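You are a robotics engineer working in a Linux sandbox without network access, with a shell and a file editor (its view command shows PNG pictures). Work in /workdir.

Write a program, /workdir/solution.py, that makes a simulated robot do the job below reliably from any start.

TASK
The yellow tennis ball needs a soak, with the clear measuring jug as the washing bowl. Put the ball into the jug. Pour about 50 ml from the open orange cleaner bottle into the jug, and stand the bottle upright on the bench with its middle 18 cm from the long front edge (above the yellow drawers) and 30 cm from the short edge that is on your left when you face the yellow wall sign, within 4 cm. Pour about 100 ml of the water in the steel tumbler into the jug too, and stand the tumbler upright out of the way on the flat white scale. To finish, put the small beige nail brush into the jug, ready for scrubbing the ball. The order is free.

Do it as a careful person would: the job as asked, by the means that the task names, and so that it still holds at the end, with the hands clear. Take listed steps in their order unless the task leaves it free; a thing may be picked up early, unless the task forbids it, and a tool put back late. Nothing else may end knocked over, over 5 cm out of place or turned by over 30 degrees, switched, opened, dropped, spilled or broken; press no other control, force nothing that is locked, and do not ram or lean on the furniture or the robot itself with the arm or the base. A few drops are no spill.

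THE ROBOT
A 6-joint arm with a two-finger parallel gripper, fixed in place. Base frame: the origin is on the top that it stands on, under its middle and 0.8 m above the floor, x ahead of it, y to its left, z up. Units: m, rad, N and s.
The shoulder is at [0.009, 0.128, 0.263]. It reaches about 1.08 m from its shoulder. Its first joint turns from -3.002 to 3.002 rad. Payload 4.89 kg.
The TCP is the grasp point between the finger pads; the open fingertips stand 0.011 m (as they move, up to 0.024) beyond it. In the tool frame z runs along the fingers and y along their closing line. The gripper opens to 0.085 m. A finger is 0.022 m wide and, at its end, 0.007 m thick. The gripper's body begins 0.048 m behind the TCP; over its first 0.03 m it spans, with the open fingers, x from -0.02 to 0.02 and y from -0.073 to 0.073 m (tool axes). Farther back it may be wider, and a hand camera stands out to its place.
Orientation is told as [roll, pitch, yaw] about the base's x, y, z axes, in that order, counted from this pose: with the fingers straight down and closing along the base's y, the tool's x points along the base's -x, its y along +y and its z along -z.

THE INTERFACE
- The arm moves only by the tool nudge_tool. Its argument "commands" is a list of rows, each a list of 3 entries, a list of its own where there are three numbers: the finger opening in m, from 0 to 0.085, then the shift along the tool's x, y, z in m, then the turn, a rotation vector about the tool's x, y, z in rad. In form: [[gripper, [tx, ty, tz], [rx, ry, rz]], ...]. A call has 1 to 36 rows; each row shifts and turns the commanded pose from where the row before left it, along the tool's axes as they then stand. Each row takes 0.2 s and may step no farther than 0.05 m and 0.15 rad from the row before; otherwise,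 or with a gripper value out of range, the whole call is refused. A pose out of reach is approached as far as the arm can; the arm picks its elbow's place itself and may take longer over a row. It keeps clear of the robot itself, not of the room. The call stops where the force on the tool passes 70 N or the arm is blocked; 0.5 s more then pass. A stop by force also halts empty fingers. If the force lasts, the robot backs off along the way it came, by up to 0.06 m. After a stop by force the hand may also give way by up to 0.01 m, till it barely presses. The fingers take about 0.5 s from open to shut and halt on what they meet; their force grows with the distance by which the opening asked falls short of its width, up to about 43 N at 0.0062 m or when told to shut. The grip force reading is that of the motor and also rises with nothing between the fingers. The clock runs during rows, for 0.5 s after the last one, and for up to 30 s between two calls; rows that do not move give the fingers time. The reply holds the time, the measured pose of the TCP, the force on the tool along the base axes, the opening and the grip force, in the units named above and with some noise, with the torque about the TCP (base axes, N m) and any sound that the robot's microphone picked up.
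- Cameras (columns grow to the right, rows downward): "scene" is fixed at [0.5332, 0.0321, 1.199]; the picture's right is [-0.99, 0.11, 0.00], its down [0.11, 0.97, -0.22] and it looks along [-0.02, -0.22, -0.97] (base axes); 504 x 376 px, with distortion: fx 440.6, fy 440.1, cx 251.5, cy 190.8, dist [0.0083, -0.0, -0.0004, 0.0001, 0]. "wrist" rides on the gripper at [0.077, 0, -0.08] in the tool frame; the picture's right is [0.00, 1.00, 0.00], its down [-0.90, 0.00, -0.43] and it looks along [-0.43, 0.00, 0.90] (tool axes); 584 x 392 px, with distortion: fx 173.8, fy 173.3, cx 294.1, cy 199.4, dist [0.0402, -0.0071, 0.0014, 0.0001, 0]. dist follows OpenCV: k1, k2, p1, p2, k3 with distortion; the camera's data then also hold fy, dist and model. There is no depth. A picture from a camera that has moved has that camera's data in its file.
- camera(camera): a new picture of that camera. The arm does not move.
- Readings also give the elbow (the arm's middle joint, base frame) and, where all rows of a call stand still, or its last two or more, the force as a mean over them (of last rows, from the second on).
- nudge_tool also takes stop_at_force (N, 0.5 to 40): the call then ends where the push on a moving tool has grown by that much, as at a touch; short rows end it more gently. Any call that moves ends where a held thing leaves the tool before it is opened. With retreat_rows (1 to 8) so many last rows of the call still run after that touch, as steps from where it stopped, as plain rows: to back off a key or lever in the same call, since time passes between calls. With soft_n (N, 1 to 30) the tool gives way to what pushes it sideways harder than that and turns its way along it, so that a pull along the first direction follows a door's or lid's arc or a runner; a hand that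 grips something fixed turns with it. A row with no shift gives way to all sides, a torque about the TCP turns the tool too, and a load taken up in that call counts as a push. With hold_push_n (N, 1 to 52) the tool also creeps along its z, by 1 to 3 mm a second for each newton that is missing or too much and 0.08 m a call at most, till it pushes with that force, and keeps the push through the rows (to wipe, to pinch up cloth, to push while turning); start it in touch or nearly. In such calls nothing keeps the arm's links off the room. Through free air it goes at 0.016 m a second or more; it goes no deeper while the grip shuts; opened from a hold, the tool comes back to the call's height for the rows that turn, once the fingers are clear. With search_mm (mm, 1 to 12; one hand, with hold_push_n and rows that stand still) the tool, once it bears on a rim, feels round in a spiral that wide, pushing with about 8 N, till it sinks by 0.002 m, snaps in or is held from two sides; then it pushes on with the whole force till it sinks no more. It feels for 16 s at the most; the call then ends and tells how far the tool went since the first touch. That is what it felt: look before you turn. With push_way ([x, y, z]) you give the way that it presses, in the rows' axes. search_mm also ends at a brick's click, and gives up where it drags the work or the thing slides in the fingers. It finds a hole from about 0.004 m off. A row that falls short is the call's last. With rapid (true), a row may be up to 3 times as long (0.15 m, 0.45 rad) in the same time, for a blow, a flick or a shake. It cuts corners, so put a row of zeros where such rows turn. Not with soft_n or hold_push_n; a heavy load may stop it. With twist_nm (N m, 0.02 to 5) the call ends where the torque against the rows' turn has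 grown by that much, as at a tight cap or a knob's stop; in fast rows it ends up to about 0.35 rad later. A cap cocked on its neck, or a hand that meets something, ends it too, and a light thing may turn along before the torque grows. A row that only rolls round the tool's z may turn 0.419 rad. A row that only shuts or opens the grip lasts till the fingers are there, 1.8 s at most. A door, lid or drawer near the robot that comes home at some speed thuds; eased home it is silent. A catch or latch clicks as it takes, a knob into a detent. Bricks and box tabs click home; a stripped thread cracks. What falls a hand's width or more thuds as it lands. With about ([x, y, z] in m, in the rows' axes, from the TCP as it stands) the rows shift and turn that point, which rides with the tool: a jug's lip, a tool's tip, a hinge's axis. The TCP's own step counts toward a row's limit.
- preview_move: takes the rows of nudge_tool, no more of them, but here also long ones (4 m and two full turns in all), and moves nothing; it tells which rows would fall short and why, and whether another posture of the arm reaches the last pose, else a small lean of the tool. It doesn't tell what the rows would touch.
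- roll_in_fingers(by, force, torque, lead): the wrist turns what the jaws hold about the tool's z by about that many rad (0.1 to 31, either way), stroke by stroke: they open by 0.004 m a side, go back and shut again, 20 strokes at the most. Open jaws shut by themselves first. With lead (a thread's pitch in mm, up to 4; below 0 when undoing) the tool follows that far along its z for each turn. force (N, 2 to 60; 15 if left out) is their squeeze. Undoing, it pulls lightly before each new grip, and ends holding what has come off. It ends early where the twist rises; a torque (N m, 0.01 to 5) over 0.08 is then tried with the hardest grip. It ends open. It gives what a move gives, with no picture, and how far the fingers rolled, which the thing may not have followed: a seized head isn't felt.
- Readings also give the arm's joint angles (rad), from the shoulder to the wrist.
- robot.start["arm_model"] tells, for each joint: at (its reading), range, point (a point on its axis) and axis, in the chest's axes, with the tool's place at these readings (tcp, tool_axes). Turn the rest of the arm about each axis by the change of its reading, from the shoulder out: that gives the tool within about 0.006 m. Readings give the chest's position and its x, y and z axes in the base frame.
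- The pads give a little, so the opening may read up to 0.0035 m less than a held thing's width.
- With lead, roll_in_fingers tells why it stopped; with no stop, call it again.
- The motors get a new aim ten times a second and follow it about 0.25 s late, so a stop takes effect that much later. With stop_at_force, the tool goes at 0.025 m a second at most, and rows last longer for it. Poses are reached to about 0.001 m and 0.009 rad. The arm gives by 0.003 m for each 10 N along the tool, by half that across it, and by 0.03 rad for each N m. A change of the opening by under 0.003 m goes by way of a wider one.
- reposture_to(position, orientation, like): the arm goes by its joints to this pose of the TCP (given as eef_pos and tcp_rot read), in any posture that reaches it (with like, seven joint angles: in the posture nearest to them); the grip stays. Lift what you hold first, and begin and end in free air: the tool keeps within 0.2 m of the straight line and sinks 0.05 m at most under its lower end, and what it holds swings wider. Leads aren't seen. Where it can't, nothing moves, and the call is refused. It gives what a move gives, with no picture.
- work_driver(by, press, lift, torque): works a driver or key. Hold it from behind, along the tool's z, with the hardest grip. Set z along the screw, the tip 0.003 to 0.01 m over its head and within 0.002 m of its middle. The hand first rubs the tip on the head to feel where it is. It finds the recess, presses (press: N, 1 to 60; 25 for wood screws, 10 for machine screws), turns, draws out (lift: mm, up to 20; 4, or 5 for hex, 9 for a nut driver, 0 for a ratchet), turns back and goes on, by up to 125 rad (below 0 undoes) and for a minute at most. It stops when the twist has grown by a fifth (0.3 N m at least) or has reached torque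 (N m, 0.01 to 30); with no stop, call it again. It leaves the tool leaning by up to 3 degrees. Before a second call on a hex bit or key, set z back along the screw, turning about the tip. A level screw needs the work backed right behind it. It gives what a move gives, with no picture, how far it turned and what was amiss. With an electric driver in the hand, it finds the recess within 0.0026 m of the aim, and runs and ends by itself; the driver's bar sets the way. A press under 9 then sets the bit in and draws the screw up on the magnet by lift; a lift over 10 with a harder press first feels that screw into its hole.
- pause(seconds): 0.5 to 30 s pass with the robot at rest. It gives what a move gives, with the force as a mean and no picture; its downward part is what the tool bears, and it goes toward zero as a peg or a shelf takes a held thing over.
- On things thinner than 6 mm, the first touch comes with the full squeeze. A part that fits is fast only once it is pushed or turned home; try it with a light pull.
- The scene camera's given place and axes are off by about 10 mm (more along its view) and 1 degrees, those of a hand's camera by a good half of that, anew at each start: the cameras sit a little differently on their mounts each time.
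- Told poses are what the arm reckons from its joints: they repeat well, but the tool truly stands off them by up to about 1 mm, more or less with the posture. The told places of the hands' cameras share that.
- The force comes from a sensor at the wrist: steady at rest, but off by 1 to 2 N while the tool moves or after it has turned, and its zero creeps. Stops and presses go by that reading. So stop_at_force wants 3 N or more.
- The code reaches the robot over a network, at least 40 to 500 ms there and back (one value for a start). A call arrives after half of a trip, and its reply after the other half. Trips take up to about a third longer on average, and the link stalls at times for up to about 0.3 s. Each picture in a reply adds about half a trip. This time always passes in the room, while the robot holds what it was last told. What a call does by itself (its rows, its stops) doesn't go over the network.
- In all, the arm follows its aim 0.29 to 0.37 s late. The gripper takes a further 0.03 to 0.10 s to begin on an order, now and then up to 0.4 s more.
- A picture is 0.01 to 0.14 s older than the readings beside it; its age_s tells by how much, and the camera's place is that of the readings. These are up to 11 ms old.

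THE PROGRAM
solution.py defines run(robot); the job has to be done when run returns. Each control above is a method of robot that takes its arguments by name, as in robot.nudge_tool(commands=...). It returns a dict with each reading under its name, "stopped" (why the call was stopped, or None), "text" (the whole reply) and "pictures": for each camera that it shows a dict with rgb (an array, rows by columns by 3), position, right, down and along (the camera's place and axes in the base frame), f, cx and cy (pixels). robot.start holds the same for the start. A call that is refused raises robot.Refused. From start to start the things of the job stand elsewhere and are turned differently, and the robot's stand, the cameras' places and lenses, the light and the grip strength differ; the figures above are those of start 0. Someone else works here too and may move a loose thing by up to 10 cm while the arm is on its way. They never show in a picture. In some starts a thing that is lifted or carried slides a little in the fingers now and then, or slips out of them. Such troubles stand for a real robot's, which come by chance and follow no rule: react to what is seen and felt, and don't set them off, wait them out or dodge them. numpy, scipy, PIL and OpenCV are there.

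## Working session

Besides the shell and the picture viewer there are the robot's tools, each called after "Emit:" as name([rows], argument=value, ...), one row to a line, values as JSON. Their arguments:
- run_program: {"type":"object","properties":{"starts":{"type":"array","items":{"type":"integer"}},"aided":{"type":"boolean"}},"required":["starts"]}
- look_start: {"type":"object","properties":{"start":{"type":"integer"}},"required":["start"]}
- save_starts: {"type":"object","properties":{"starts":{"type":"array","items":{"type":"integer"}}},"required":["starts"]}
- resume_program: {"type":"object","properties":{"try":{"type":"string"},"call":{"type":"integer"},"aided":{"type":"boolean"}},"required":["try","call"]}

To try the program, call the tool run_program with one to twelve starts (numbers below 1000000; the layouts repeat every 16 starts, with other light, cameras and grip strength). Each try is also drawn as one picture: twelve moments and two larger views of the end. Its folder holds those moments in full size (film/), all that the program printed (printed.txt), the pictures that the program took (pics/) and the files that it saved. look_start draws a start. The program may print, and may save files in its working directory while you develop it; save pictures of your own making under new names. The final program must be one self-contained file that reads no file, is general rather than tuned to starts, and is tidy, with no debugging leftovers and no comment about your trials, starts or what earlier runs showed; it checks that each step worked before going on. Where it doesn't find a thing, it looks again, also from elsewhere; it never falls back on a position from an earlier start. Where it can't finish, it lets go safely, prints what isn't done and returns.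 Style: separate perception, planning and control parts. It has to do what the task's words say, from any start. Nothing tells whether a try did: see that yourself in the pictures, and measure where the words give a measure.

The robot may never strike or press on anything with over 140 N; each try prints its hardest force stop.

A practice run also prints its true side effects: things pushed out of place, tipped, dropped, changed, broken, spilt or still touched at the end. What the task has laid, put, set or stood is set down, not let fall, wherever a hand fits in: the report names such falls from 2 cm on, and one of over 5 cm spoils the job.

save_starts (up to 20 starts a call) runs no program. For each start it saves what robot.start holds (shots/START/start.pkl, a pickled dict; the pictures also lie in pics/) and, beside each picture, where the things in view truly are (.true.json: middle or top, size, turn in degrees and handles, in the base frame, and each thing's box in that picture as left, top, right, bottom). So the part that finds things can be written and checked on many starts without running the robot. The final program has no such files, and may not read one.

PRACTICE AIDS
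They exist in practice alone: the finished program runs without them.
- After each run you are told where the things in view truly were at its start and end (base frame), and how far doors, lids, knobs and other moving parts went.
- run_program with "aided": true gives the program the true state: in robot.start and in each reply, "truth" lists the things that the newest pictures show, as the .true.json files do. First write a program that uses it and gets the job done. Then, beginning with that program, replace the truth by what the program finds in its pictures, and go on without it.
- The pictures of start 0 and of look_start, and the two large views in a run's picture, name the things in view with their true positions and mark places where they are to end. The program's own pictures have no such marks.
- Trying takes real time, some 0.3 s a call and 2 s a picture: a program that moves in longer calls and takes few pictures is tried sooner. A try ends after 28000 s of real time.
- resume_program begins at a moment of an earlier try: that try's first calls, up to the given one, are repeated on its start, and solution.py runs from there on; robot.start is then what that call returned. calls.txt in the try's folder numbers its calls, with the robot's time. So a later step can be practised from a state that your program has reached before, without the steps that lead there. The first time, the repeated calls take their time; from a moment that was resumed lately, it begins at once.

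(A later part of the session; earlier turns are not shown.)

```bash
cd /workdir && cat src/a_geom.py src/b_view.py src/e_held.py
```

```text
"""Soak a tennis ball: dose cleaner and water into a jug, then put the ball and a brush in.

The file has five parts: geometry, perception (pictures to places), planning (places to hand
poses), control (hand poses to robot calls) and the job itself. Units are m, rad and ml.
"""
import math
from collections import Counter
from contextlib import suppress
from dataclasses import dataclass, replace
from itertools import product

import cv2
import numpy as np
from scipy import ndimage, optimize, spatial
from scipy.spatial.transform import Rotation

# ======================================================================================
# Geometry
# ======================================================================================

DEG = math.pi / 180
UP = np.array([0.0, 0.0, 1.0])
FULL_OPENING = 0.085
CAMERA_IN_TOOL = np.array([0.077, 0.0, -0.08])
CAMERA_PITCH = 25 * DEG  # at this lean of the hand its camera looks straight down


class Failure(Exception):
    """A step cannot be done, or its check shows that it did not work."""


class NoRoom(Failure):
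    """No pose or way is in reach and clear."""


class Mishap(Failure):
    """Something went otherwise than planned, and the step is worth another try."""


class NoWay(NoRoom, Mishap):
    """No way leads to a chosen pose, but another pose may do."""


def level(heading):
    """The level unit vector with this heading."""
    return np.array([math.cos(heading), math.sin(heading), 0.0])


def at_height(point, z):
    return np.array([point[0], point[1], z], float)


def bearing(vector):
    return math.atan2(vector[1], vector[0])


def wrap(angle):
    return (angle + math.pi) % math.tau - math.pi


def distance(a, b):
    """The distance of two points as seen from above."""
    return math.hypot(a[0] - b[0], a[1] - b[1])


def turn(rotation_vector):
    return Rotation.from_rotvec(rotation_vector).as_matrix()


def turn_between(first, second):
    """The rotation vector from one set of axes to another, in the first one's terms."""
    return Rotation.from_matrix(first.T @ second).as_rotvec()


def ring(radius, z, count=24, other_radius=None):
    """Points on a level circle or ellipse around the z axis."""
    angle = np.arange(count) * math.tau / count
    across = radius if other_radius is None else other_radius
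    return np.stack([radius * np.cos(angle), across * np.sin(angle), np.full(count, z)], -1)


def hand_axes(heading, lean, cant=0.0):
    ahead, right = level(heading), level(heading - math.pi / 2)
    up = UP * math.cos(cant) + right * math.sin(cant)
    return np.column_stack([ahead * math.cos(lean) + up * math.sin(lean),
                            right * math.cos(cant) - UP * math.sin(cant),
                            ahead * math.sin(lean) - up * math.cos(lean)])


@dataclass(frozen=True)
class Pose:
    """A hand pose.

    The fingers lean from straight down toward the heading, and the camera rides on that side.
    The cant tips the closing line out of the level.
    """
    position: np.ndarray
    heading: float
    lean: float
    cant: float = 0.0

    @classmethod
    def putting(cls, tool_point, place, *angles):
        """The pose that brings a point which rides with the tool to a place."""
        return cls(place - hand_axes(*angles) @ tool_point, *angles)

    @classmethod
    def from_axes(cls, position, axes):
        heading = bearing(axes[:, 1]) + math.pi / 2
        x, _, z = level(heading) @ axes
        return cls(position, heading, math.atan2(z, x), -math.asin(axes[2, 1]))

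    @property
    def angles(self):
        return np.array([self.heading, self.lean, self.cant])

    @property
    def axes(self):
        return hand_axes(self.heading, self.lean, self.cant)

    def to_base(self, tool_points):
        return self.position + tool_points @ self.axes.T

    def to_tool(self, points):
        return (points - self.position) @ self.axes

    def shifted(self, shift):
        return replace(self, position=self.position + shift)

    def backed_off(self, way, slope):
        """Moved up and back along a line that leans by the slope from the vertical."""
        return self.shifted(-way * hand_axes(self.heading, slope, self.cant)[:, 2])

    def raised_to(self, z):
        return replace(self, position=at_height(self.position, max(z, self.position[2])))


# ======================================================================================
# Perception: pictures
# ======================================================================================

def hand_hulls(opening):
    """Corner points, in the tool frame, of convex bodies that together hold the gripper."""
    def slab(half_x, outline):
        return np.array([[x, y, z] for x in (-half_x, half_x) for y, z in outline])

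    pad = opening / 2
    tip = 0.025 - 0.014 * (opening / FULL_OPENING) ** 3
    finger = slab(0.011, [(pad, tip), (pad + 0.008, tip), (pad + 0.015, tip - 0.04),
                          (pad, tip - 0.04)])
    outer_link = slab(0.014, [(pad + 0.002, tip - 0.04), (pad + 0.032, tip - 0.046),
                              (0.069, -0.078), (0.069, -0.094), (0.02, -0.094)])
    inner_link = slab(0.02, [(pad + 0.001, tip - 0.041), (pad + 0.014, tip - 0.041),
                             (0.02, -0.08), (0.006, -0.074)])
    palm = np.vstack([slab(0.02, [(-0.025, -0.051), (0.025, -0.051)]),
                      ring(0.039, -0.066, 12), ring(0.039, -0.14, 12)])
    sides = [finger, outer_link, inner_link]
    return sides + [hull * [1, -1, 1] for hull in sides] + [palm]


class Camera:
    """The hand's camera. Its true place on the mount is found from the pictures."""

    def __init__(self):
        self.mount_error = np.zeros(6)  # a shift and a turn along the camera's own axes
        self.bench_colour = np.full(3, 128, np.float32)


class View:
    """One picture of the hand's camera, with the hand pose that it was taken at."""

    def __init__(self, picture, camera, hand_position, hand_axes_, opening):
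        self.camera = camera
        self.rgb = np.asarray(picture["rgb"], np.float32)
        self.hand_position, self.hand_axes = hand_position, hand_axes_
        self.told_position = np.array(picture["position"], float)
        left, _, right = np.linalg.svd(np.column_stack(
            [picture["right"], picture["down"], picture["along"]]))
        self.told_axes = left @ right
        self.focal = np.array([picture["f"], picture.get("fy", picture["f"])])
        self.centre = np.array([picture["cx"], picture["cy"]])
        self.distortion = np.array(picture.get("dist", np.zeros(5)), float)
        self.opening = opening
        self.update()

    def update(self):
        """Takes over the present estimate of the mount."""
        self.place(self.camera.mount_error)
        self.clear = self.uncovered(hand_hulls(self.opening))

    def place(self, mount_error):
        self.position = self.told_position + self.told_axes @ mount_error[:3]
        self.axes = self.told_axes @ turn(mount_error[3:])

    def uncovered(self, tool_hulls, margin=5):
        """The pixels that these bodies, which ride with the tool, leave free."""
        covered = np.zeros(self.rgb.shape[:2], np.uint8)
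        for hull in tool_hulls:
            pairs = np.linspace(hull[:, None], hull[None, :], 5).reshape(-1, 3)
            points = self.from_tool(pairs)
            points = points[self.depth(points) > 0.006]
            if len(points) > 2:
                outline = cv2.convexHull(np.round(self.project(points)).astype(np.int32))
                cv2.fillConvexPoly(covered, outline, 1)
        return cv2.dilate(covered, np.ones((2 * margin + 1,) * 2, np.uint8)) == 0

    def from_tool(self, tool_points):
        return self.hand_position + tool_points @ self.hand_axes.T

    def depth(self, points):
        return (points - self.position) @ self.axes[:, 2]

    def _distort(self, x, y):
        k1, k2, p1, p2, k3 = self.distortion
        r2 = np.minimum(x * x + y * y, 5.0)
        scale = 1 + r2 * (k1 + r2 * (k2 + r2 * k3))
        return (scale, 2 * p1 * x * y + p2 * (r2 + 2 * x * x),
                p1 * (r2 + 2 * y * y) + 2 * p2 * x * y)

    def project(self, points):
        """The pixels of these points; what is behind the camera lands far off the picture."""
        local = (points - self.position) @ self.axes
        depth = np.maximum(local[..., 2], 1e-4)
        x, y = (np.clip(local[..., i] / depth, -50, 50) for i in (0, 1))
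        scale, dx, dy = self._distort(x, y)
        return np.stack([x * scale + dx, y * scale + dy], -1) * self.focal + self.centre

    def rays(self, pixels):
        """Unit vectors from the camera through these pixels."""
        u, v = np.moveaxis((pixels - self.centre) / self.focal, -1, 0)
        x, y = u, v
        for _ in range(6):
            scale, dx, dy = self._distort(x, y)
            x, y = (u - dx) / scale, (v - dy) / scale
        rays = np.stack([x, y, np.ones_like(x)], -1) @ self.axes.T
        return rays / np.linalg.norm(rays, axis=-1, keepdims=True)

    def on_plane(self, pixels, z=0.0):
        """Where these pixels meet a level plane; rays that miss it end far away."""
        rays = self.rays(pixels)
        reach = (self.position[2] - z) / np.maximum(-rays[..., 2], 1e-3)
        return self.position + rays * reach[..., None]

    def all_pixels(self):
        return np.dstack(np.indices(self.clear.shape)[::-1]).astype(float)

    def sample(self, image, points):
        """The values of an image of this view at these points, and 0 off the picture."""
        return sample_pixels(image, self.project(points))

    def sees(self, points):
        return self.sample(self.clear, points) > 0.99


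def sample_pixels(image, pixels):
    flat = pixels.reshape(-1, 2).astype(np.float32)
    width = 1024
    padded = np.resize(flat, (-(-len(flat) // width), width, 2))
    values = cv2.remap(np.asarray(image, np.float32), padded, None, cv2.INTER_LINEAR)
    values = values.reshape((-1,) + image.shape[2:])[:len(flat)]
    return values.reshape(pixels.shape[:-1] + image.shape[2:])


def grid(low, high, step):
    """Points on the bench plane; the first index runs along x."""
    x, y = np.meshgrid(np.arange(low[0], high[0], step), np.arange(low[1], high[1], step),
                       indexing="ij")
    return np.dstack([x, y, np.zeros_like(x)])


# ======================================================================================
# Perception: what the hand holds, and the liquids
# ======================================================================================

@dataclass(frozen=True)
class Load:
    """A held thing: its foot and its axes in the tool frame."""
    kind: Kind
    foot: np.ndarray
    axes: np.ndarray

    @classmethod
    def taken(cls, thing, pose):
        """A thing as it lies between the shut fingers, which centre it and turn it their way."""
        pose = replace(pose, cant=0.0)
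        foot = pose.to_tool(thing.foot) * [1, 0, 1]
        return cls(thing.kind, foot, pose.axes.T @ turn(pose.heading * UP))

    @property
    def upright_lean(self):
        """The lean of the hand at which the thing stands upright."""
        return math.atan2(self.axes[0, 2], -self.axes[2, 2])

    def to_tool(self, own_points):
        return self.foot + own_points @ self.axes.T

    @property
    def grasp_point(self):
        """In the thing's own axes."""
        return -self.foot @ self.axes

    def moved(self, shift, pitch=0.0, roll=0.0, pivot=np.zeros(3)):
        """Shifted in the fingers along its own axes, and turned about a point of the tool."""
        rotation = turn([roll, pitch, 0.0])
        return Load(self.kind, pivot + rotation @ (self.foot + self.axes @ shift - pivot),
                    rotation @ self.axes)

    def up(self, hand_axes_):
        """The room's vertical in the thing's own axes."""
        return (hand_axes_ @ self.axes)[2]

    def tilt(self, hand_axes_):
        return math.acos(np.clip(self.up(hand_axes_)[2], -1, 1))

    def hulls(self):
        return [self.to_tool(hull) for hull in self.kind.hulls]

    def standing(self, place, heading):
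        """The hand pose that stands the thing on a place."""
        return Pose.putting(self.foot, place, heading, self.upright_lean)


def snap(view, curve, edges, start, spread, windows):
    """Fits a curve, given as points by curve(values), to the edges in a picture.

    edges(pixels) tells the edge strength along rows of pixels that cross the curve outward.
    The values are kept near their start by their spread. The search narrows by the windows,
    in pixels. Gives the values and the share of the visible curve that lies on an edge.
    """
    values = np.array(start, float)
    beside_palm = view.uncovered(hand_hulls(view.opening)[-1:], 2)
    for window in windows:
        pixels = view.project(curve(values))
        tangents = np.gradient(pixels, axis=0)
        normals = tangents[:, ::-1] * [1, -1] / (np.linalg.norm(tangents, axis=1)[:, None] + 1e-9)
        normals *= np.sign(((pixels - pixels.mean(0)) * normals).sum())
        offsets = np.arange(-window - 3, window + 3.1, 0.5)
        across = pixels[:, None] + offsets[:, None] * normals[:, None]
        visible = ndimage.minimum_filter1d(sample_pixels(beside_palm, across), 9) > 0.99
        strength = edges(across) * visible * (np.abs(offsets) <= window)
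        best = np.clip((strength / (1 + (offsets / window) ** 2)).argmax(1), 1, len(offsets) - 2)
        before, peak, after = (strength[np.arange(len(best)), best + k] for k in (-1, 0, 1))
        found = offsets[best] + np.clip(
            0.25 * (before - after) / np.minimum(before - 2 * peak + after, -1e-9), -0.5, 0.5)
        weights = np.clip(peak, 0, 1)

        def misses(trial):
            return ((view.project(curve(trial)) - pixels) * normals).sum(1) - found

        def misfit(trial):
            tolerance = max(0.5, window / 6)
            miss = misses(trial) / tolerance
            robust = np.sign(miss) * np.sqrt(weights * np.log1p(miss ** 2))
            return np.append(robust, (trial - start) / spread)

        values = optimize.least_squares(misfit, values, x_scale=spread, max_nfev=30).x
    on_edge = (np.abs(misses(values)) < 1.2) & (weights > 0.25)
    return values, on_edge.sum() / (visible[:, len(offsets) // 2].sum() + 5)


def colour_edges(view, darkness, usual):
    """Edge strength as the change of the log colour, as a share of the usual change."""
    logs = np.log(cv2.GaussianBlur(view.rgb, (0, 0), 0.8) + darkness)

    def edges(across):
        slope = ndimage.gaussian_filter1d(sample_pixels(logs, across), 1.5, axis=1, order=1)
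        return np.linalg.norm(slope, axis=-1) / usual
    return edges


def falling_edges(image, usual):
    """Edge strength as the outward drop of an image, as a share of the usual drop."""
    def edges(across):
        return -ndimage.gaussian_filter1d(sample_pixels(image, across), 2, axis=1, order=1) / usual
    return edges


def fit_rim(view, load, rim, edges, spread, windows):
    """A held vessel moved so that its rim lies on the picture's edges, and how much of it does."""
    def moved(values):
        return load.moved(values[:3], *values[3:])

    change, share = snap(view, lambda values: view.from_tool(moved(values).to_tool(rim)), edges,
                         np.zeros(5), np.array(spread), windows)
    return moved(change), share


def bottle_in_hand(view, load):
    """The held bottle as the rim of its mouth shows it, and its weight; None for what is not seen.

    A circle fits a picture in two ways. The one that is nearer to the last known grip counts.
    """
    rim, edges = ring(BOTTLE_MOUTH, BOTTLE_HEIGHT, 90), colour_edges(view, 10, 0.04)
    best, top = None, 0.6
    for slide, sag in product((0, 0.007, 0.014), (0, 5, 10, -5)):
        found, share = fit_rim(view, load.moved(-slide * UP, sag * DEG), rim, edges,
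                               (0.002, 0.002, 0.004, 0.05, 0.02), (24, 12, 6, 3, 2))
        across, _, along = np.abs(found.grasp_point - load.grasp_point)
        share -= (40 * max(across - 0.003, 0) + 3 * along
                  + 0.4 * abs(found.upright_lean - load.upright_lean))
        if share > top:
            best, top = found, share
        if top > 0.87:
            break
    return best, best and bottle_weight(view, best)


def bottle_weight(view, load):
    """The weight in g of the nearly level bottle, or None if its blue cleaner does not show.

    Through the mouth the camera sees how far the cleaner has run up the bottle's shoulder.
    """
    off_axis = np.arange(0.04, 0.017, -0.0001)
    shoulder = np.column_stack([off_axis, np.zeros_like(off_axis), 0.2473 - off_axis / 0.541])
    camera = ((view.position - view.hand_position) @ view.hand_axes - load.foot) @ load.axes
    for z in (BOTTLE_HEIGHT, 0.217):  # the line of sight has to pass both ends of the neck
        passing = camera + (shoulder - camera) * (camera[2] - z) / (camera[2] - shoulder[:, 2:])
        shoulder = shoulder[np.linalg.norm(passing[:, :2], axis=1) < BOTTLE_MOUTH - 0.001]
    past = load.tilt(view.hand_axes) / DEG - 84
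    if len(shoulder) < 30 or not -5 < past < 3:
        return None
    strips = shoulder + np.array([[[0, y, 0]] for y in (-0.0015, 0, 0.0015)])
    red, _, blue = view.sample(cv2.GaussianBlur(view.rgb, (0, 0), 0.7),
                               view.from_tool(load.to_tool(strips))).mean(0).T
    shallow = np.argmax(red > blue) - 8
    if not 0 < shallow < len(red) - 20 or blue[:shallow].mean() < 1.2 * red[:shallow].mean():
        return None
    tip = shallow + ndimage.gaussian_filter1d(blue, 3, order=1)[shallow:shallow + 26].argmin()
    return 323 - 19.3 * past - (17.4 - 0.3 * past) * (1000 * shoulder[tip, 0] - 28)


def tumbler_bore(z):
    return 0.0248 + 0.095 * z


def water_under(height, tilt):
    """The ml that the tilted tumbler holds under a surface which meets its axis at a height."""
    z = np.linspace(0.004, TUMBLER_HEIGHT, 200)
    chord = np.clip((height - z) / max(math.tan(tilt), 1e-6) / tumbler_bore(z), -1, 1)
    wet = math.pi / 2 + np.arcsin(chord) + chord * np.sqrt(1 - chord ** 2)
    return 1.02e6 * (wet * tumbler_bore(z) ** 2).mean() * np.ptp(z)


def tumbler_in_hand(view, load):
    """The held tumbler, and the ml of water in it; None for what is not seen.

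    Its rim gives its place, and the level waterline gives its lean.
    """
    rim = np.roll(ring(TUMBLER_RIM, TUMBLER_HEIGHT, 120), 27, 0)[:55]  # not before the fingers
    light = np.log(cv2.GaussianBlur(view.rgb.mean(-1), (0, 0), 0.7) + 10)
    edges = falling_edges(-light, 0.05)
    best, top = None, 0.5
    for down, out in product((0, 0.012, 0.024), (0, 0.012, -0.012, 0.024)):
        found, share = fit_rim(view, load.moved(np.array([out, 0, -down])), rim, edges,
                               (0.003, 0.002, 0.004, 0.001, 0.001), (14, 8, 4, 2))
        share -= 3 * np.linalg.norm(found.foot - load.foot)
        if share > top:
            best, top = found, share
        if top > 0.8:
            break
    if best is None or best.tilt(view.hand_axes) > 42 * DEG:
        return best, None
    return fit_waterline(view, best, falling_edges(light, 0.04))


def fit_waterline(view, load, edges):
    """The tumbler turned about its rim so that its waterline fits, and the ml under that line."""
    def leaning(values):
        return load.moved(np.zeros(3), *values[1:], load.to_tool(TUMBLER_HEIGHT * UP))

    def waterline(values):
        up, circle = leaning(values).up(view.hand_axes), ring(1, 0, 72)
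        rise = circle @ up / up[2]
        z = (values[0] - tumbler_bore(0) * rise) / (1 + (tumbler_bore(1) - tumbler_bore(0)) * rise)
        z = np.clip(z, 0.004, TUMBLER_HEIGHT)[:, None]
        return view.from_tool(leaning(values).to_tool(circle * tumbler_bore(z) + z * UP))

    for pitch, window in ((0, 5), (0, 12), (0.15, 10), (-0.15, 10)):
        fits = [snap(view, waterline, edges, np.array([height, pitch, 0]),
                     np.array([0.01, 0.05, 0.04]), (window, 3, 2))
                for height in np.arange(0.025, 0.09, 0.012)]
        values, share = max(fits, key=lambda fit: fit[1] * (fit[0][0] > 0.018))
        if share > 0.82:
            return leaning(values), water_under(values[0], leaning(values).tilt(view.hand_axes))
    return load, None
```

```bash
cd /workdir && cat src/g_plan.py
```

```text
# ======================================================================================
# Planning
# ======================================================================================

MAP_STEP = 0.005
ROOMY = 0.04  # more clearance than this makes no pose better
LINK_RADIUS, TRUNK_RADIUS = 0.06, 0.11
FOREARM_RADIUS, FOREARM_GUARD = 0.04, 0.069  # the arm keeps its gripper outside the guard
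ROBOT_PLATE = np.array([[x, y, z] for x in (-0.25, 0.13) for y in (-0.24, 0.14) for z in (0, 0.11)])
MAST, MAST_GUARD = np.array([-0.115, -0.175]), 0.11  # the mast that stands on the robot's plate
CAMERA_BODY = np.array([[x, y, z] for x in (0.03, 0.102) for y in (-0.023, 0.023)
                        for z in (-0.108, -0.075)])
APPROACH = (0.2, 0.14, 0.09, 0.045)  # the hand looks at a thing from these distances
LIFT = 0.17
EASY_LEAN = 35 * DEG  # up to this lean the hand can take any heading


@dataclass(frozen=True)
class Posture:
    joints: np.ndarray
    links: np.ndarray  # points on the middle line of the forearm and the wrist
    forearm: np.ndarray  # those of them that a sharply bent hand can meet, set closely
    trunk: np.ndarray  # points on the middle line of the column and the upper arm


class Kinematics:
    """Closed-form postures of the arm, with the elbow up."""

    def __init__(self, start):
        model = start["arm_model"]
        points = np.array(model["point"]) + start["chest position"]
        axes = np.array(model["axis"])
        self.pivot = points[0]
        self.upper_arm = np.linalg.norm(np.cross(points[3] - points[1], axes[1]))
        self.forearm = np.linalg.norm(np.cross(points[4] - points[3], axes[1]))
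        self.side_offset = (points[5] - points[0]) @ axes[1]
        self.wrist_link = abs((points[6] - points[5]) @ axes[5])
        self.hand_length = (np.add(model["tcp"], start["chest position"]) - points[5]) @ axes[6]
        self.ranges = np.array(model["range"])[[0, 1, 3, 4, 5, 6]] + [0.08, -0.08]
        self.ranges[2] = 0.4, 2.68  # keeps the elbow from stretching and from folding

    def solve(self, pose):
        """The posture for a hand pose, or None if it is out of reach."""
        axes = pose.axes
        along = axes[:, 2]
        wrist = pose.position - self.hand_length * along - self.pivot
        radius = math.hypot(wrist[0], wrist[1])
        if radius < self.side_offset + 0.05:
            return None
        base = bearing(wrist) - math.asin(self.side_offset / radius)
        out, side = level(base), level(base + math.pi / 2)
        bend = math.acos(side @ along)
        back = side * math.cos(bend) - along
        pitch = math.atan2(back @ out, back[2])
        link = out * math.cos(pitch) - UP * math.sin(pitch)
        knuckle = wrist - self.wrist_link * link
        r, z = knuckle @ out, knuckle[2]
        cosine = (r * r + z * z - self.upper_arm ** 2 - self.forearm ** 2) / (
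            2 * self.upper_arm * self.forearm)
        if abs(cosine) > 1 or r < 0.08:
            return None
        elbow = math.acos(cosine)
        shoulder = math.atan2(r, z) - math.atan2(self.forearm * math.sin(elbow),
                                                 self.upper_arm + self.forearm * cosine)
        roll = math.atan2(axes[:, 0] @ np.cross(link, along), -axes[:, 0] @ link)
        joints = np.array([base, shoulder, elbow, shoulder + elbow - pitch, bend, roll])
        if (joints < self.ranges[:, 0]).any() or (joints > self.ranges[:, 1]).any():
            return None
        chain = [self.upper_arm * (out * math.sin(shoulder) + UP * math.cos(shoulder)),
                 out * r + UP * z, knuckle, wrist, wrist + 0.09 * along]
        upper_arm = np.linspace(0, chain[0], 11) + self.side_offset * side
        links = np.linspace(chain[:-1], chain[1:], 7).reshape(-1, 3)
        moving = np.vstack([upper_arm, np.linspace(upper_arm[-1], chain[0], 5), links])
        if np.linalg.norm((self.pivot + moving)[:, :2] - MAST, axis=1).min() < MAST_GUARD:
            return None
        forearm = np.linspace(chain[:2], chain[1:3], 20).reshape(-1, 3)
        trunk = np.vstack([np.linspace(-self.pivot[2] * UP, 0.05 * UP, 8), upper_arm])
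        return Posture(joints, *(self.pivot + points for points in (links, forearm, trunk)))

    def unwound(self, pose):
        """The same pose with the heading that the last joint reaches without passing its stop."""
        wrist = pose.position - self.hand_length * pose.axes[:, 2] - self.pivot
        radius = max(math.hypot(wrist[0], wrist[1]), self.side_offset)
        base = bearing(wrist) - math.asin(self.side_offset / radius)
        return replace(pose, heading=base + (pose.heading - base) % math.tau)


def surface_points(hulls, spacing=0.012):
    """A thinned-out cloud of the corners of convex bodies and of the lines between them."""
    points = []
    for hull in hulls:
        count = min(int(np.linalg.norm(np.ptp(hull, axis=0)) / spacing) + 2, 12)
        few = hull[::1 + len(hull) // 40]
        points += [hull, np.linspace(few[:, None], few[None, :], count).reshape(-1, 3)]
    points = np.vstack(points)
    return points[np.unique(np.round(points / spacing), axis=0, return_index=True)[1]]


class Solid:
    """A convex body that tells a lower bound of the distance to it."""

    def __init__(self, corners):
        self.faces = np.unique(spatial.ConvexHull(corners).equations.round(4), axis=0)
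        self.centre = corners.mean(0)
        self.radius = np.linalg.norm(corners - self.centre, axis=1).max()

    def distances(self, points):
        ways = np.linalg.norm(points - self.centre, axis=1) - self.radius
        near = ways < 0.1
        ways[near] = (points[near] @ self.faces[:, :3].T + self.faces[:, 3]).max(1)
        return ways


def solids_of(thing):
    hulls = thing.hulls()
    if thing.kind is JUG:
        hulls.append(thing.to_base(np.vstack([JUG_HANDLE + [0.004, y, 0] for y in (-0.012, 0.012)]
                                             + [[[-0.072, 0, JUG_HEIGHT]]])))
    return [Solid(hull) for hull in hulls]


class Room:
    """All that the arm has to keep clear of: walls, clutter and the things of the job."""

    def __init__(self, bench, heights, things):
        self.bench = bench
        self.solids = {}
        self.plate = Solid(ROBOT_PLATE)
        cells = bench.cells(MAP_STEP).reshape(-1, 3) + 0.016 * UP
        known = self.plate.distances(cells) < 0.015
        for thing in things:
            self.note(thing)
            margin = 0.025 if thing.kind in GRIPS else 0.012
            known |= self.solids[thing.kind][0].distances(cells) < margin
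        heights = np.where(known.reshape(heights.shape), 0, heights)
        heights = ndimage.grey_closing(ndimage.grey_opening(heights, 3), 6)
        levels = np.arange(0, TALLEST_CLUTTER + 0.06, MAP_STEP)
        free = levels >= 1.1 * heights[..., None]
        self.field = MAP_STEP * np.where(free, ndimage.distance_transform_edt(free) - 0.5,
                                         0.5 - ndimage.distance_transform_edt(~free))

    def note(self, thing):
        self.solids[thing.kind] = solids_of(thing)

    def forget(self, kind):
        self.solids.pop(kind, None)

    def distances(self, points, ignore=()):
        """How far these points are from the nearest obstacle, the bench top aside."""
        along, across = self.bench.from_left(points), self.bench.from_front(points)
        index = np.array([along, across, points[:, 2]]) / MAP_STEP
        inside = np.clip(index, 0, np.array(self.field.shape)[:, None] - 1)
        mapped = ndimage.map_coordinates(self.field, inside, order=1)
        beyond = np.linalg.norm(index - inside, axis=0) * MAP_STEP
        ways = [np.where(beyond > 0, np.hypot(mapped, beyond), mapped),
                along, BENCH_DEPTH - 0.02 - across, self.plate.distances(points)]
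        ways += [solid.distances(points) for kind, solids in self.solids.items()
                 if kind not in ignore for solid in solids]
        return np.min(ways, axis=0)


@dataclass(frozen=True)
class Grip:
    """How a kind of thing is taken."""
    height: float  # of the grasp point
    leans: tuple  # in degrees, the best first
    opening: float  # on the way in and out
    squeeze: float  # the opening that is asked while it is held
    widths: tuple  # the opening that is read while it is held
    shorts: tuple = (0.0,)  # how far the grasp point may stay short of the thing's axis
    cants: tuple = (0,)  # in degrees


GRIPS = {
    BOTTLE: Grip(0.148, (58,), FULL_OPENING, 0.0, (0.052, 0.067), (0.003,)),
    TUMBLER: Grip(0.077, (35,), FULL_OPENING, 0.0, (0.056, 0.074)),
    BALL: Grip(0.035, (0, 15, 30, 45), FULL_OPENING, 0.05, (0.0505, 0.067)),
    BRUSH: Grip(0.032, (0, 15, 30, 45), 0.056, 0.0, (0.028, 0.044), (0.0, 0.02, -0.02),
                (0, 12, -12, 24, -24)),
}


def line(start, goal, pivot=np.zeros(3)):
    """Poses that take a point of the tool along a straight line while the hand turns evenly."""
    ends = [np.append(pose.to_base(pivot), pose.angles) for pose in (start, goal)]
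    count = int((np.abs(ends[1] - ends[0]) / [0.02, 0.02, 0.02, 0.1, 0.05, 0.05]).max()) + 2
    return [Pose.putting(pivot, row[:3], *row[3:]) for row in np.linspace(*ends, count)]


def swing(start, goal, pivot):
    """Poses that swing round the arm's first joint from one pose to another."""
    ends = [np.array([bearing(p.position - pivot), distance(p.position, pivot), p.position[2],
                      *p.angles]) for p in (start, goal)]
    count = int((np.abs(ends[1] - ends[0]) / [0.04, 0.025, 0.025, 0.12, 0.1, 0.1]).max()) + 2
    return [Pose(at_height(pivot + radius * level(angle), z), *angles)
            for angle, radius, z, *angles in np.linspace(*ends, count)]


class Planner:
    """Chooses hand poses and routes that are in reach and keep clear of the room."""

    HEADINGS = np.arange(0, 360, 10) * DEG

    def __init__(self, kinematics, room):
        self.kinematics, self.room = kinematics, room
        self.gripper = surface_points(hand_hulls(FULL_OPENING))
        self.shunned = []  # poses that the hand did not get to

    @staticmethod
    def body(opening, load=None):
        """Points of the hand and of what it holds, in the tool frame."""
        return surface_points(hand_hulls(opening) + [CAMERA_BODY] + (load.hulls() if load else []))

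    def meets_forearm(self, forearm, body):
        return (spatial.distance.cdist(forearm, self.gripper).min() < FOREARM_GUARD
                or spatial.distance.cdist(forearm, body).min() < FOREARM_RADIUS)

    def clearance(self, poses, body, ignore=(), enough=-1.0):
        """The least clearance over some poses; -1 where one is out of reach or under enough.

        A nearly stretched elbow counts as little clearance.
        """
        least = 1.0
        for pose in poses:
            posture = self.kinematics.solve(pose)
            if posture is None:
                return -1.0
            points = pose.to_base(body)
            off_trunk = spatial.distance.cdist(points, posture.trunk).min() - TRUNK_RADIUS
            if off_trunk < 0 or self.meets_forearm(pose.to_tool(posture.forearm), body):
                return -1.0
            least = min(least, self.room.distances(points, ignore).min(), off_trunk + 0.015,
                        self.room.distances(posture.links).min() - LINK_RADIUS,
                        posture.links[:, 2].min() - LINK_RADIUS, 0.15 * posture.joints[2] - 0.045)
            if least < enough:
                return -1.0
        return least

    def best(self, options, body, ignore, what):
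        """The best of some (poses, cost) options: the roomiest, with its cost taken off."""
        rooms, worths = [-0.008, 0.015, ROOMY], [-0.054, 0.015, ROOMY]
        winner, top = None, -1.0
        options = [(poses, cost + 0.1 * self.setbacks(poses)) for poses, cost in options]
        for poses, cost in sorted(options, key=lambda option: option[1]):
            if ROOMY - cost <= top:
                break
            room = self.clearance(poses, body, ignore, np.interp(top + cost, worths, rooms))
            if room > -1 and np.interp(room, rooms, worths) - cost > top:
                winner, top = poses, np.interp(room, rooms, worths) - cost
        if winner is None:
            raise NoRoom(f"there is no room to {what}")
        return winner

    def setbacks(self, poses):
        """How often the hand has failed to get to a pose like one of these."""
        return sum(any(distance(pose.position, other.position) < 0.06
                       and np.abs(wrap(pose.angles - other.angles)).max() < 14 * DEG
                       for pose in poses) for other in self.shunned)

    def effort(self, pose, now):
        """A small cost for turning the hand far and for ending near the last joint's stop."""
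        pose = self.kinematics.unwound(pose)
        from_stop = abs(wrap(pose.heading - bearing(pose.position - self.kinematics.pivot) + 0.2))
        return 0.002 * abs(pose.heading - now.heading) + 0.01 * max(0.5 - from_stop, 0)

    def route(self, start, goal, body):
        """Paths that lead up, across and down, at the lowest height that is roomy."""
        if self.clearance([start], body) == -1:
            better = self.escape(start, body)
            return [line(start, better)] + self.route(better, goal, body)
        goal = self.kinematics.unwound(goal)
        at_ends = min(self.clearance([pose], body) for pose in (start, goal))
        found, top = None, min(0.005, at_ends - 0.005)
        for z in np.arange(min(start.position[2], goal.position[2]), 0.6, 0.03):
            first, last = start.raised_to(z), goal.raised_to(z)
            up, down = line(start, first), line(last, goal)
            if self.clearance(up + down, body) < min(0.01, at_ends - 0.003):
                break
            for across in self.crossings(first, last):
                room = self.clearance(across, body, enough=top)
                if room > max(top, -1) and self.unbroken(across):
                    found, top = [up, across, down], room
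                    if top >= ROOMY:
                        return found
        if found is None:
            self.shunned.append(goal)
            raise NoWay("there is no free way for the hand")
        return found

    def escape(self, start, body):
        """A pose well in reach that is near to one at the edge of it."""
        outward = level(bearing(start.position - self.kinematics.pivot))
        options = [([replace(start.shifted(way * outward + rise * UP), lean=start.lean + lean,
                             heading=start.heading + spin)],
                    0.3 * (abs(way) + rise) + 0.05 * (abs(lean) + abs(spin)))
                   for way, rise, lean, spin in product((0, -0.03, 0.03, -0.08, 0.08), (0, 0.04),
                                                        (0, -0.15, 0.15), (0, -0.2, 0.2))]
        return self.best(options, body, (), "move on")[0]

    def crossings(self, first, last):
        """A plain swing, and swings by way of a distance and a lean that let the hand turn."""
        pivot = self.kinematics.pivot
        z = max(first.position[2], last.position[2])
        inner = [replace(pose, position=at_height(
            pivot + 0.5 * level(bearing(pose.position - pivot)), z)) for pose in (first, last)]
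        turned = [Pose(pose.position, *other.angles) for pose, other in zip(inner, inner[::-1])]
        eased = [[replace(pose, lean=min(pose.lean, EASY_LEAN)) for pose in poses]
                 for poses in ((first, last), inner)]
        for stops in ([], turned[:1], turned[1:], inner, *eased):
            poses = [first, *stops, last]
            yield [first] + [pose for a, b in zip(poses, poses[1:])
                             for pose in swing(a, b, pivot)[1:]]

    def unbroken(self, path):
        rolls = [self.kinematics.solve(pose).joints[-1] for pose in path]
        return np.abs(np.diff(rolls)).max() < 1

    def look(self, spot, targets, view, now, load):
        """The pose that puts the camera at a spot and shows it most of the target points."""
        leans = np.array([12, 25, 38] if load else [0, 12, 25, 38]) * DEG
        options = []
        for heading, lean in product(self.HEADINGS[::2], leans):
            pose = Pose.putting(CAMERA_IN_TOOL, spot, heading, lean)
            seen = view.sees(view.from_tool(pose.to_tool(targets)))
            options.append(([pose], 0.05 * (1 - seen.mean()) + self.effort(pose, now)))
        return self.best(options, self.body(FULL_OPENING, load), (), "look from there")[0]

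    @staticmethod
    def ways_in(pose, cost):
        """Options that lead to a pose: the pose, the points of its approach, and a lift."""
        for slope, share in product({min(pose.lean, EASY_LEAN), pose.lean / 3}, (1.0, 0.7)):
            poses = [pose.backed_off(share * way, slope) for way in (0,) + APPROACH + (0.02,)]
            poses += [pose.shifted(rise * UP) for rise in (0.05, 0.1, LIFT)]
            yield poses, cost + 0.015 * (min(pose.lean, EASY_LEAN) - slope) + 0.02 * (1 - share)

    def grasp(self, thing, now):
        """A grasp, and the shifts from it to the points of its approach, the farthest first."""
        grip = GRIPS[thing.kind]
        headings = (thing.yaw, thing.yaw + math.pi) if thing.kind.turns else self.HEADINGS
        options = []
        for heading, lean, cant, short in product(headings, grip.leans, grip.cants, grip.shorts):
            height = grip.height + 2e-4 * abs(cant)
            pose = self.kinematics.unwound(Pose(thing.foot + height * UP - short * level(heading),
                                                heading, lean * DEG, cant * DEG))
            options += self.ways_in(pose, self.effort(pose, now) + 0.3 * abs(short)
                                    + 2e-4 * abs(lean - grip.leans[0]) + 7e-4 * abs(cant))
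        grasp, *approach = self.best(options, self.body(grip.opening), [thing.kind],
                                     f"take the {thing.kind.name}")
        return grasp, [pose.position - grasp.position for pose in approach[:len(APPROACH)]]

    def set_down(self, load, goal, now, support):
        """The pose that stands a load at or near a goal, and the shift that clears the hand."""
        options = []
        for heading, shift in product(self.HEADINGS, [np.zeros(3), *ring(0.018, 0, 6)]):
            pose = self.kinematics.unwound(load.standing(goal + shift, heading))
            options += self.ways_in(pose, self.effort(pose, now) + 1.5 * np.linalg.norm(shift))
        pose, clear, *_ = self.best(options, self.body(FULL_OPENING, load), [support],
                                    f"stand the {load.kind.name}")
        return pose, clear.position - pose.position

    def release(self, load, jug, now):
        """The pose that holds a load as deep in the jug as the hand's knuckles let it."""
        middle = np.vstack(load.hulls()).mean(0) * [1, 0, 0]
        place = at_height(jug.foot, JUG_HEIGHT - 0.012)
        options = []
        for heading in self.HEADINGS:
            pose = self.kinematics.unwound(Pose.putting(middle, place, heading, 0.0))
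            options.append(([pose, pose.shifted(0.12 * UP)], self.effort(pose, now)))
        return self.best(options, self.body(FULL_OPENING), [JUG], "reach into the jug")[0]


def bottle_keeps(tilt):
    return np.interp(tilt / DEG, (85, 92, 94, 95, 96, 98, 100, 104),
                     (500, 375, 359, 338, 318, 266, 222, 130))


def tumbler_keeps(tilt):
    return water_under(TUMBLER_HEIGHT - tumbler_bore(TUMBLER_HEIGHT) * math.tan(tilt), tilt) + 4


@dataclass(frozen=True, eq=False)
class Dose:
    """What is poured from a vessel, and how. Tilts are in degrees here."""
    liquid: str
    amount: float
    tolerance: float
    vessel: Kind
    lip: np.ndarray
    in_hand: object  # (View, Load) -> (the load as it is seen, how much is in it)
    keeps: object  # a tilt in rad -> how much stays in the vessel
    tilts: tuple  # the range in which it pours
    way_down: tuple  # the tilts at which the hand stops to look
    way_back: tuple
    seconds: float  # that the liquid takes to run out
    least_lean: float  # a vessel that has sagged further in the grip can't be gauged

    def tilt_to_keep(self, amount):
        tilts = np.linspace(*self.tilts, 200) * DEG
        return tilts[np.argmin([abs(self.keeps(tilt) - amount) for tilt in tilts])]


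CLEANER = Dose("cleaner", 50, 12, BOTTLE, np.array([BOTTLE_MOUTH, 0, BOTTLE_LIP]), bottle_in_hand,
               bottle_keeps, (88, 102), (50, 62, 76, 82, 84, 86), (84, 82.5, 81), 8, 49)
WATER = Dose("water", 100, 10, TUMBLER, np.array([TUMBLER_RIM, 0, TUMBLER_HEIGHT]), tumbler_in_hand,
             tumbler_keeps, (45, 80), (4, 10), (36, 30), 5, 22)


class Pour:
    """The hand poses that tilt a held vessel about its lip, just above the jug."""

    GAP = 0.02

    def __init__(self, dose, jug, heading):
        self.dose, self.jug, self.heading = dose, jug, heading
        self.own_points = surface_points(dose.vessel.hulls + [dose.lip[None]])
        self.hand_points = surface_points(hand_hulls(0.065))

    def pose(self, load, tilt):
        spot = at_height(self.jug.foot - 0.012 * level(self.heading), 0)
        pose = Pose.putting(load.to_tool(self.dose.lip), spot, self.heading,
                            load.upright_lean - tilt)
        points = pose.to_base(np.vstack([load.to_tool(self.own_points), self.hand_points]))
        beyond_rim = np.linalg.norm((points - self.jug.foot)[:, :2], axis=1) - JUG_RIM - 0.04
        needed = JUG_HEIGHT + self.GAP - np.clip(beyond_rim, 0, 0.02) - points[:, 2]
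        return pose.shifted(needed.max() * UP)

    def path(self, load, now, tilt):
        first = load.upright_lean - now.lean
        tilts = np.linspace(first, tilt, int(abs(tilt - first) / (2 * DEG)) + 2)
        return [now] + [self.pose(load, between) for between in tilts[1:]]

    @classmethod
    def plan(cls, planner, dose, load, jug, now):
        """Chooses the side to pour from, with room to spare for a vessel that sags in the grip."""
        pour = cls(dose, jug, 0.0)
        options = []
        for pour.heading in planner.HEADINGS:
            poses = [pour.pose(load, tilt) for tilt in np.linspace(0, dose.tilts[1] + 4, 7) * DEG]
            options.append((poses, planner.effort(poses[0], now)))
        poses = planner.best(options, planner.body(0.065, load), [JUG], "pour")
        pour.heading = planner.kinematics.unwound(poses[0]).heading
        return pour
```

```bash
cd /workdir && cat src/h_ctrl.py src/j_scout.py
```

```text
# ======================================================================================
# Control
# ======================================================================================

ROW_TIME = 0.2
MAX_ROWS = 36


class Slipped(Mishap):
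    """What the hand held has left it."""

    def __init__(self, kind):
        super().__init__(f"the {kind.name} slipped out of the fingers")
        self.kind = kind


class Blocked(Mishap):
    """The hand did not get where it was sent."""

    def __init__(self, reason, goal):
        super().__init__(reason)
        self.goal = goal


@dataclass(frozen=True)
class Pace:
    speed: float
    turn_speed: float


FREE, CARRY, GENTLE = Pace(0.2, 0.6), Pace(0.12, 0.4), Pace(0.06, 0.2)
CREEP, FEEL = Pace(0.012, 0.1), Pace(0.008, 0.1)


class Hand:
    """Moves the arm along paths, works the fingers and takes pictures."""

    def __init__(self, robot, kinematics):
        self.robot, self.kinematics = robot, kinematics
        self.camera = Camera()
        self.opening = FULL_OPENING
        self.load = None
        self._take(robot.start)
        self.pose = self._measured_pose()

    def _take(self, reply):
        self.reading = reply
        self.position = np.array(reply["eef_pos"], float)
        self.axes = Rotation.from_euler("xyz", reply["tcp_rot"]).as_matrix() * [-1, 1, -1]
        self.width = reply["gripper_width"]

    def _measured_pose(self):
        return self.kinematics.unwound(Pose.from_axes(self.position, self.axes))

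    def _send(self, poses, **options):
        """One call through these poses; tells why it was stopped, if it was."""
        rows, position, axes = [], self.position, self.axes
        for pose in poses:
            rows.append([float(self.opening), ((pose.position - position) @ axes).tolist(),
                         turn_between(axes, pose.axes).tolist()])
            position, axes = pose.position, pose.axes
        try:
            self._take(self.robot.nudge_tool(commands=rows, **options))
        except self.robot.Refused as refusal:
            raise Blocked(f"a move was refused: {refusal}", poses[-1]) from refusal
        stopped = self.reading["stopped"]
        short = (np.linalg.norm(self.position - position) > 0.008
                 or np.linalg.norm(turn_between(self.axes, axes)) > 0.05)
        self.pose = self._measured_pose() if stopped or short else poses[-1]
        self._check_load(stopped)
        return stopped or ("the arm fell short" if short else None)

    def _check_load(self, stopped):
        if self.load and ("left the tool" in (stopped or "")
                          or self.width < GRIPS[self.load.kind].widths[0]):
            kind, self.load = self.load.kind, None
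            raise Slipped(kind)

    @staticmethod
    def _timed(path, pace):
        """Lists of one pose for each row, call by call, that ease in and out along a path."""
        table = np.array([np.append(pose.position, pose.angles) for pose in path])
        steps = np.diff(table, axis=0)
        times = np.append(0, np.cumsum(1e-6 + np.maximum(
            np.linalg.norm(steps[:, :3], axis=1) / pace.speed,
            np.linalg.norm(steps[:, 3:], axis=1) / pace.turn_speed)))
        calls = math.ceil(times[-1] / ROW_TIME / (MAX_ROWS - 4))
        count = math.ceil(times[-1] / ROW_TIME / calls) + 2
        speeds = np.minimum(np.minimum(np.arange(count), np.arange(count)[::-1]) + 1, 3)
        shares = np.append(np.cumsum(speeds) / speeds.sum(), 1.0)
        for call in range(calls):
            moments = (call + shares) * times[-1] / calls
            rows = np.column_stack([np.interp(moments, times, column) for column in table.T])
            yield [Pose(row[:3], *row[3:]) for row in rows]

    def follow(self, path, pace, touch=None):
        """Goes along a path. With a touch force it may end early, and tells whether it did."""
        if (np.allclose(path[0].position, path[-1].position, atol=1e-4)
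                and np.allclose(path[0].angles, path[-1].angles, atol=1e-4)):
            return False
        options = {"stop_at_force": touch} if touch else {}
        for poses in self._timed(path, pace):
            stopped = self._send(poses, **options)
            if stopped and touch and "as was asked" in stopped:
                return True
            if stopped:
                self._retrace(path)
                raise Blocked(stopped, path[-1])
        return False

    def _retrace(self, path):
        """Goes back to the start of a path that the hand has got stuck on."""
        reached = np.argmin([np.linalg.norm(pose.position - self.position) + 0.1 * np.linalg.norm(
            turn_between(pose.axes, self.axes)) for pose in path])
        here = replace(self.pose, heading=path[reached].heading
                       + wrap(self.pose.heading - path[reached].heading))
        for poses in self._timed([here] + path[:max(reached, 1)][::-1], GENTLE):
            if self._send(poses):
                break

    def move(self, goal, pace, touch=None, pivot=np.zeros(3)):
        goal = replace(goal, heading=self.pose.heading + wrap(goal.heading - self.pose.heading))
        return self.follow(line(self.pose, goal, pivot), pace, touch)

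    def travel(self, goal, planner):
        for path in planner.route(self.pose, goal, planner.body(self.width, self.load)):
            self.follow(path, CARRY if self.load else FREE)

    def holds(self, kind):
        return self.load is not None and self.load.kind is kind

    def set_opening(self, opening, steps=1):
        """Shuts or opens the fingers; in several steps it goes more softly."""
        for self.opening in np.linspace(self.width, opening, steps + 1)[1:].clip(0, FULL_OPENING):
            self._send([self.pose] * (4 if steps == 1 else 1))

    def wait(self, seconds):
        self._take(self.robot.pause(seconds=seconds))
        self._check_load(self.reading["stopped"])

    def view_of(self, picture):
        view = View(picture, self.camera, self.position, self.axes, self.width)
        if self.load:
            view.clear &= view.uncovered(self.load.hulls(), 10)
        return view

    def look(self):
        return self.view_of(self.robot.camera(camera="wrist")["pictures"]["wrist"])


# ======================================================================================
# The job: looking around
# ======================================================================================

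KINDS = (BOTTLE, JUG, TUMBLER, SCALE, BALL, BRUSH)
LEAST_MATCH = 0.25
SAME_PLACE = 0.008
# Camera spots: along the bench from the arm, inward from the front edge, and high.
SURVEY_SPOTS = ((0.25, 0.48, 0.5), (0.52, 0.5, 0.55), (0.78, 0.42, 0.48), (0.85, 0.17, 0.45),
                (0.75, -0.1, 0.48), (0.55, 0.18, 0.55), (0.5, -0.14, 0.5), (0.25, -0.1, 0.5),
                (0.27, 0.18, 0.47))


class Scout:
    """Takes the hand's camera round, and keeps track of where everything is."""

    def __init__(self, hand):
        self.hand, self.kinematics = hand, hand.kinematics
        self.bench = self.room = self.planner = None
        self.things = {}  # where each thing was last known to be
        self.in_doubt = set(KINDS)
        self.false_alarms = Counter()  # how often each was doubted, and found where it had been

    def survey(self):
        """Finds the bench, the camera's mount, the things and the clutter."""
        views, front, offset = self._first_look()
        left = np.cross(front, UP)
        self.bench = Bench(offset * front + (BENCH_LENGTH - 0.1) * left, front)
        self._map(np.full(self.bench.cells(MAP_STEP).shape[:2], TALLEST_CLUTTER / 1.1))
        for shift in (np.zeros(3), 0.07 * left + 0.04 * UP, 0.07 * front - 0.05 * left):
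            views += self._tour(shift)
            try:
                rough = find_bench(views, front, offset)
                calibrate_mount(self.hand.camera, views, rough)
                self.bench = find_bench(views, rough.front, rough.corner @ rough.front)
                break
            except Failure as failure:
                print(f"Looking again, since {failure}.")
        else:
            raise Failure("the bench could not be measured")
        colours = [Colours(view, self.bench) for view in views]
        for kind in KINDS:
            self._search(kind, colours)
        self._map(clutter_heights(colours, self.bench, MAP_STEP))

    def _first_look(self):
        """Views from high above the start, turning until the front edge is in sight."""
        hand = self.hand
        views = [hand.look()]
        wrist = -self.kinematics.hand_length * UP
        place, heading = at_height(hand.pose.to_base(wrist), 0.68), hand.pose.heading
        for spin in (0, 0.8, 1.6, 2.4):
            hand.move(Pose.putting(wrist, place, heading + spin, CAMERA_PITCH), FREE, pivot=wrist)
            views.append(hand.look())
            with suppress(Failure):
                return views, *find_front_edge(views)
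        raise Failure("the bench's front edge is not in sight")

    def _map(self, heights):
        self.room = Room(self.bench, heights, self.things.values())
        self.planner = Planner(self.kinematics, self.room)

    def _tour(self, shift):
        """Views of the whole bench."""
        bench, pivot = self.bench, self.kinematics.pivot
        spots = [bench.point(bench.from_left(pivot) - along, inward) + z * UP + shift
                 for along, inward, z in SURVEY_SPOTS]
        cells = bench.cells(0.05).reshape(-1, 3)
        reach = np.linalg.norm((cells - pivot)[:, :2], axis=1)
        return list(self._views(spots, cells[(reach > 0.15) & (reach < 1.25)]))

    def _views(self, spots, targets):
        """Views of the target points from those of the camera spots that are in reach."""
        hand = self.hand
        view = hand.look()
        for spot in spots:
            with suppress(NoRoom, Blocked):
                hand.travel(self.planner.look(spot, targets, view, hand.pose, hand.load),
                            self.planner)
                yield hand.look()

    def _search(self, kind, colours):
        if not colours:
            return
        thing = find_thing(kind, colours, self.bench.cells(0.01))
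        scale = self.things.get(SCALE)
        if kind in GRIPS and scale and (np.abs(scale.to_own(thing.foot)[:2]) < 0.08).all():
            thing = Finder(kind, colours).refine(
                replace(thing, foot=at_height(thing.foot, SCALE_SIZE[2])))
        if (thing.match or 0) > LEAST_MATCH:
            self.note(thing)

    def note(self, thing):
        self.things[thing.kind] = thing
        self.in_doubt.discard(thing.kind)
        self.room.note(thing)

    def lose(self, kind, place):
        """Notes that a thing has left the hand somewhere above a place."""
        self.things[kind] = Thing(kind, at_height(place, 0))
        self.in_doubt.add(kind)

    def where(self, kind):
        """A thing where it stands. One in doubt is looked for nearby, then all over the bench."""
        if kind not in self.in_doubt:
            return self.things[kind]
        last = self.things.get(kind)
        for attempt in range(0 if last else 1, 3):
            if attempt == 0:
                targets = np.vstack([ring(0.15, z, 8) for z in (0, 0.1)])
                views = self._views(last.foot + ring(0.15, 0.47, 5), last.foot + targets)
            else:
                views = self._tour(0.06 * level(attempt * math.pi))
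            self._search(kind, [Colours(view, self.bench) for view in views])
            if kind not in self.in_doubt:
                if last and distance(last.foot, self.things[kind].foot) < SAME_PLACE:
                    self.false_alarms[kind] += 1
                return self.things[kind]
        raise Failure(f"the {kind.name} is not to be seen")

    def watch(self, kind, view=None):
        """Follows a thing by a new picture, and tells whether enough of it is in sight for that.

        It is a mishap if it is not where it was.
        """
        thing = self.things[kind]
        seen = Finder(kind, [Colours(view or self.hand.look(), self.bench)]).refine(thing)
        if seen.match is None:
            return False
        leeway = 1 + self.false_alarms[kind]
        if (seen.match < kind.faintest / leeway
                or distance(seen.foot, thing.foot) > SAME_PLACE * leeway):
            self.in_doubt.add(kind)
            raise Mishap(f"the {kind.name} does not show where it was")
        self.note(replace(seen, foot=(thing.foot + seen.foot) / 2,
                          yaw=thing.yaw + (seen.yaw - thing.yaw) / 3))
        return True

    def visit(self, kind, height):
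        """Looks at a thing from above, or from beside that where a load would hide it."""
        foot, hand = self.where(kind).foot, self.hand
        spots = sorted(foot + ring(0.18 if hand.load else 0.06, height + 0.05, 6),
                       key=lambda spot: distance(spot, hand.position))
        spots = spots if hand.load else [foot + height * UP] + spots
        for view in self._views(spots, foot + ring(0.1, 0.05, 12)):
            if self.watch(kind, view):
                return Colours(view, self.bench)
        raise NoRoom(f"there is no room to look at the {kind.name}")

    def shows_in_jug(self, likeness, z):
        colours = self.visit(JUG, 0.4)
        return area_in_jug(self.things[JUG], colours, likeness, z) > 6e-4
```

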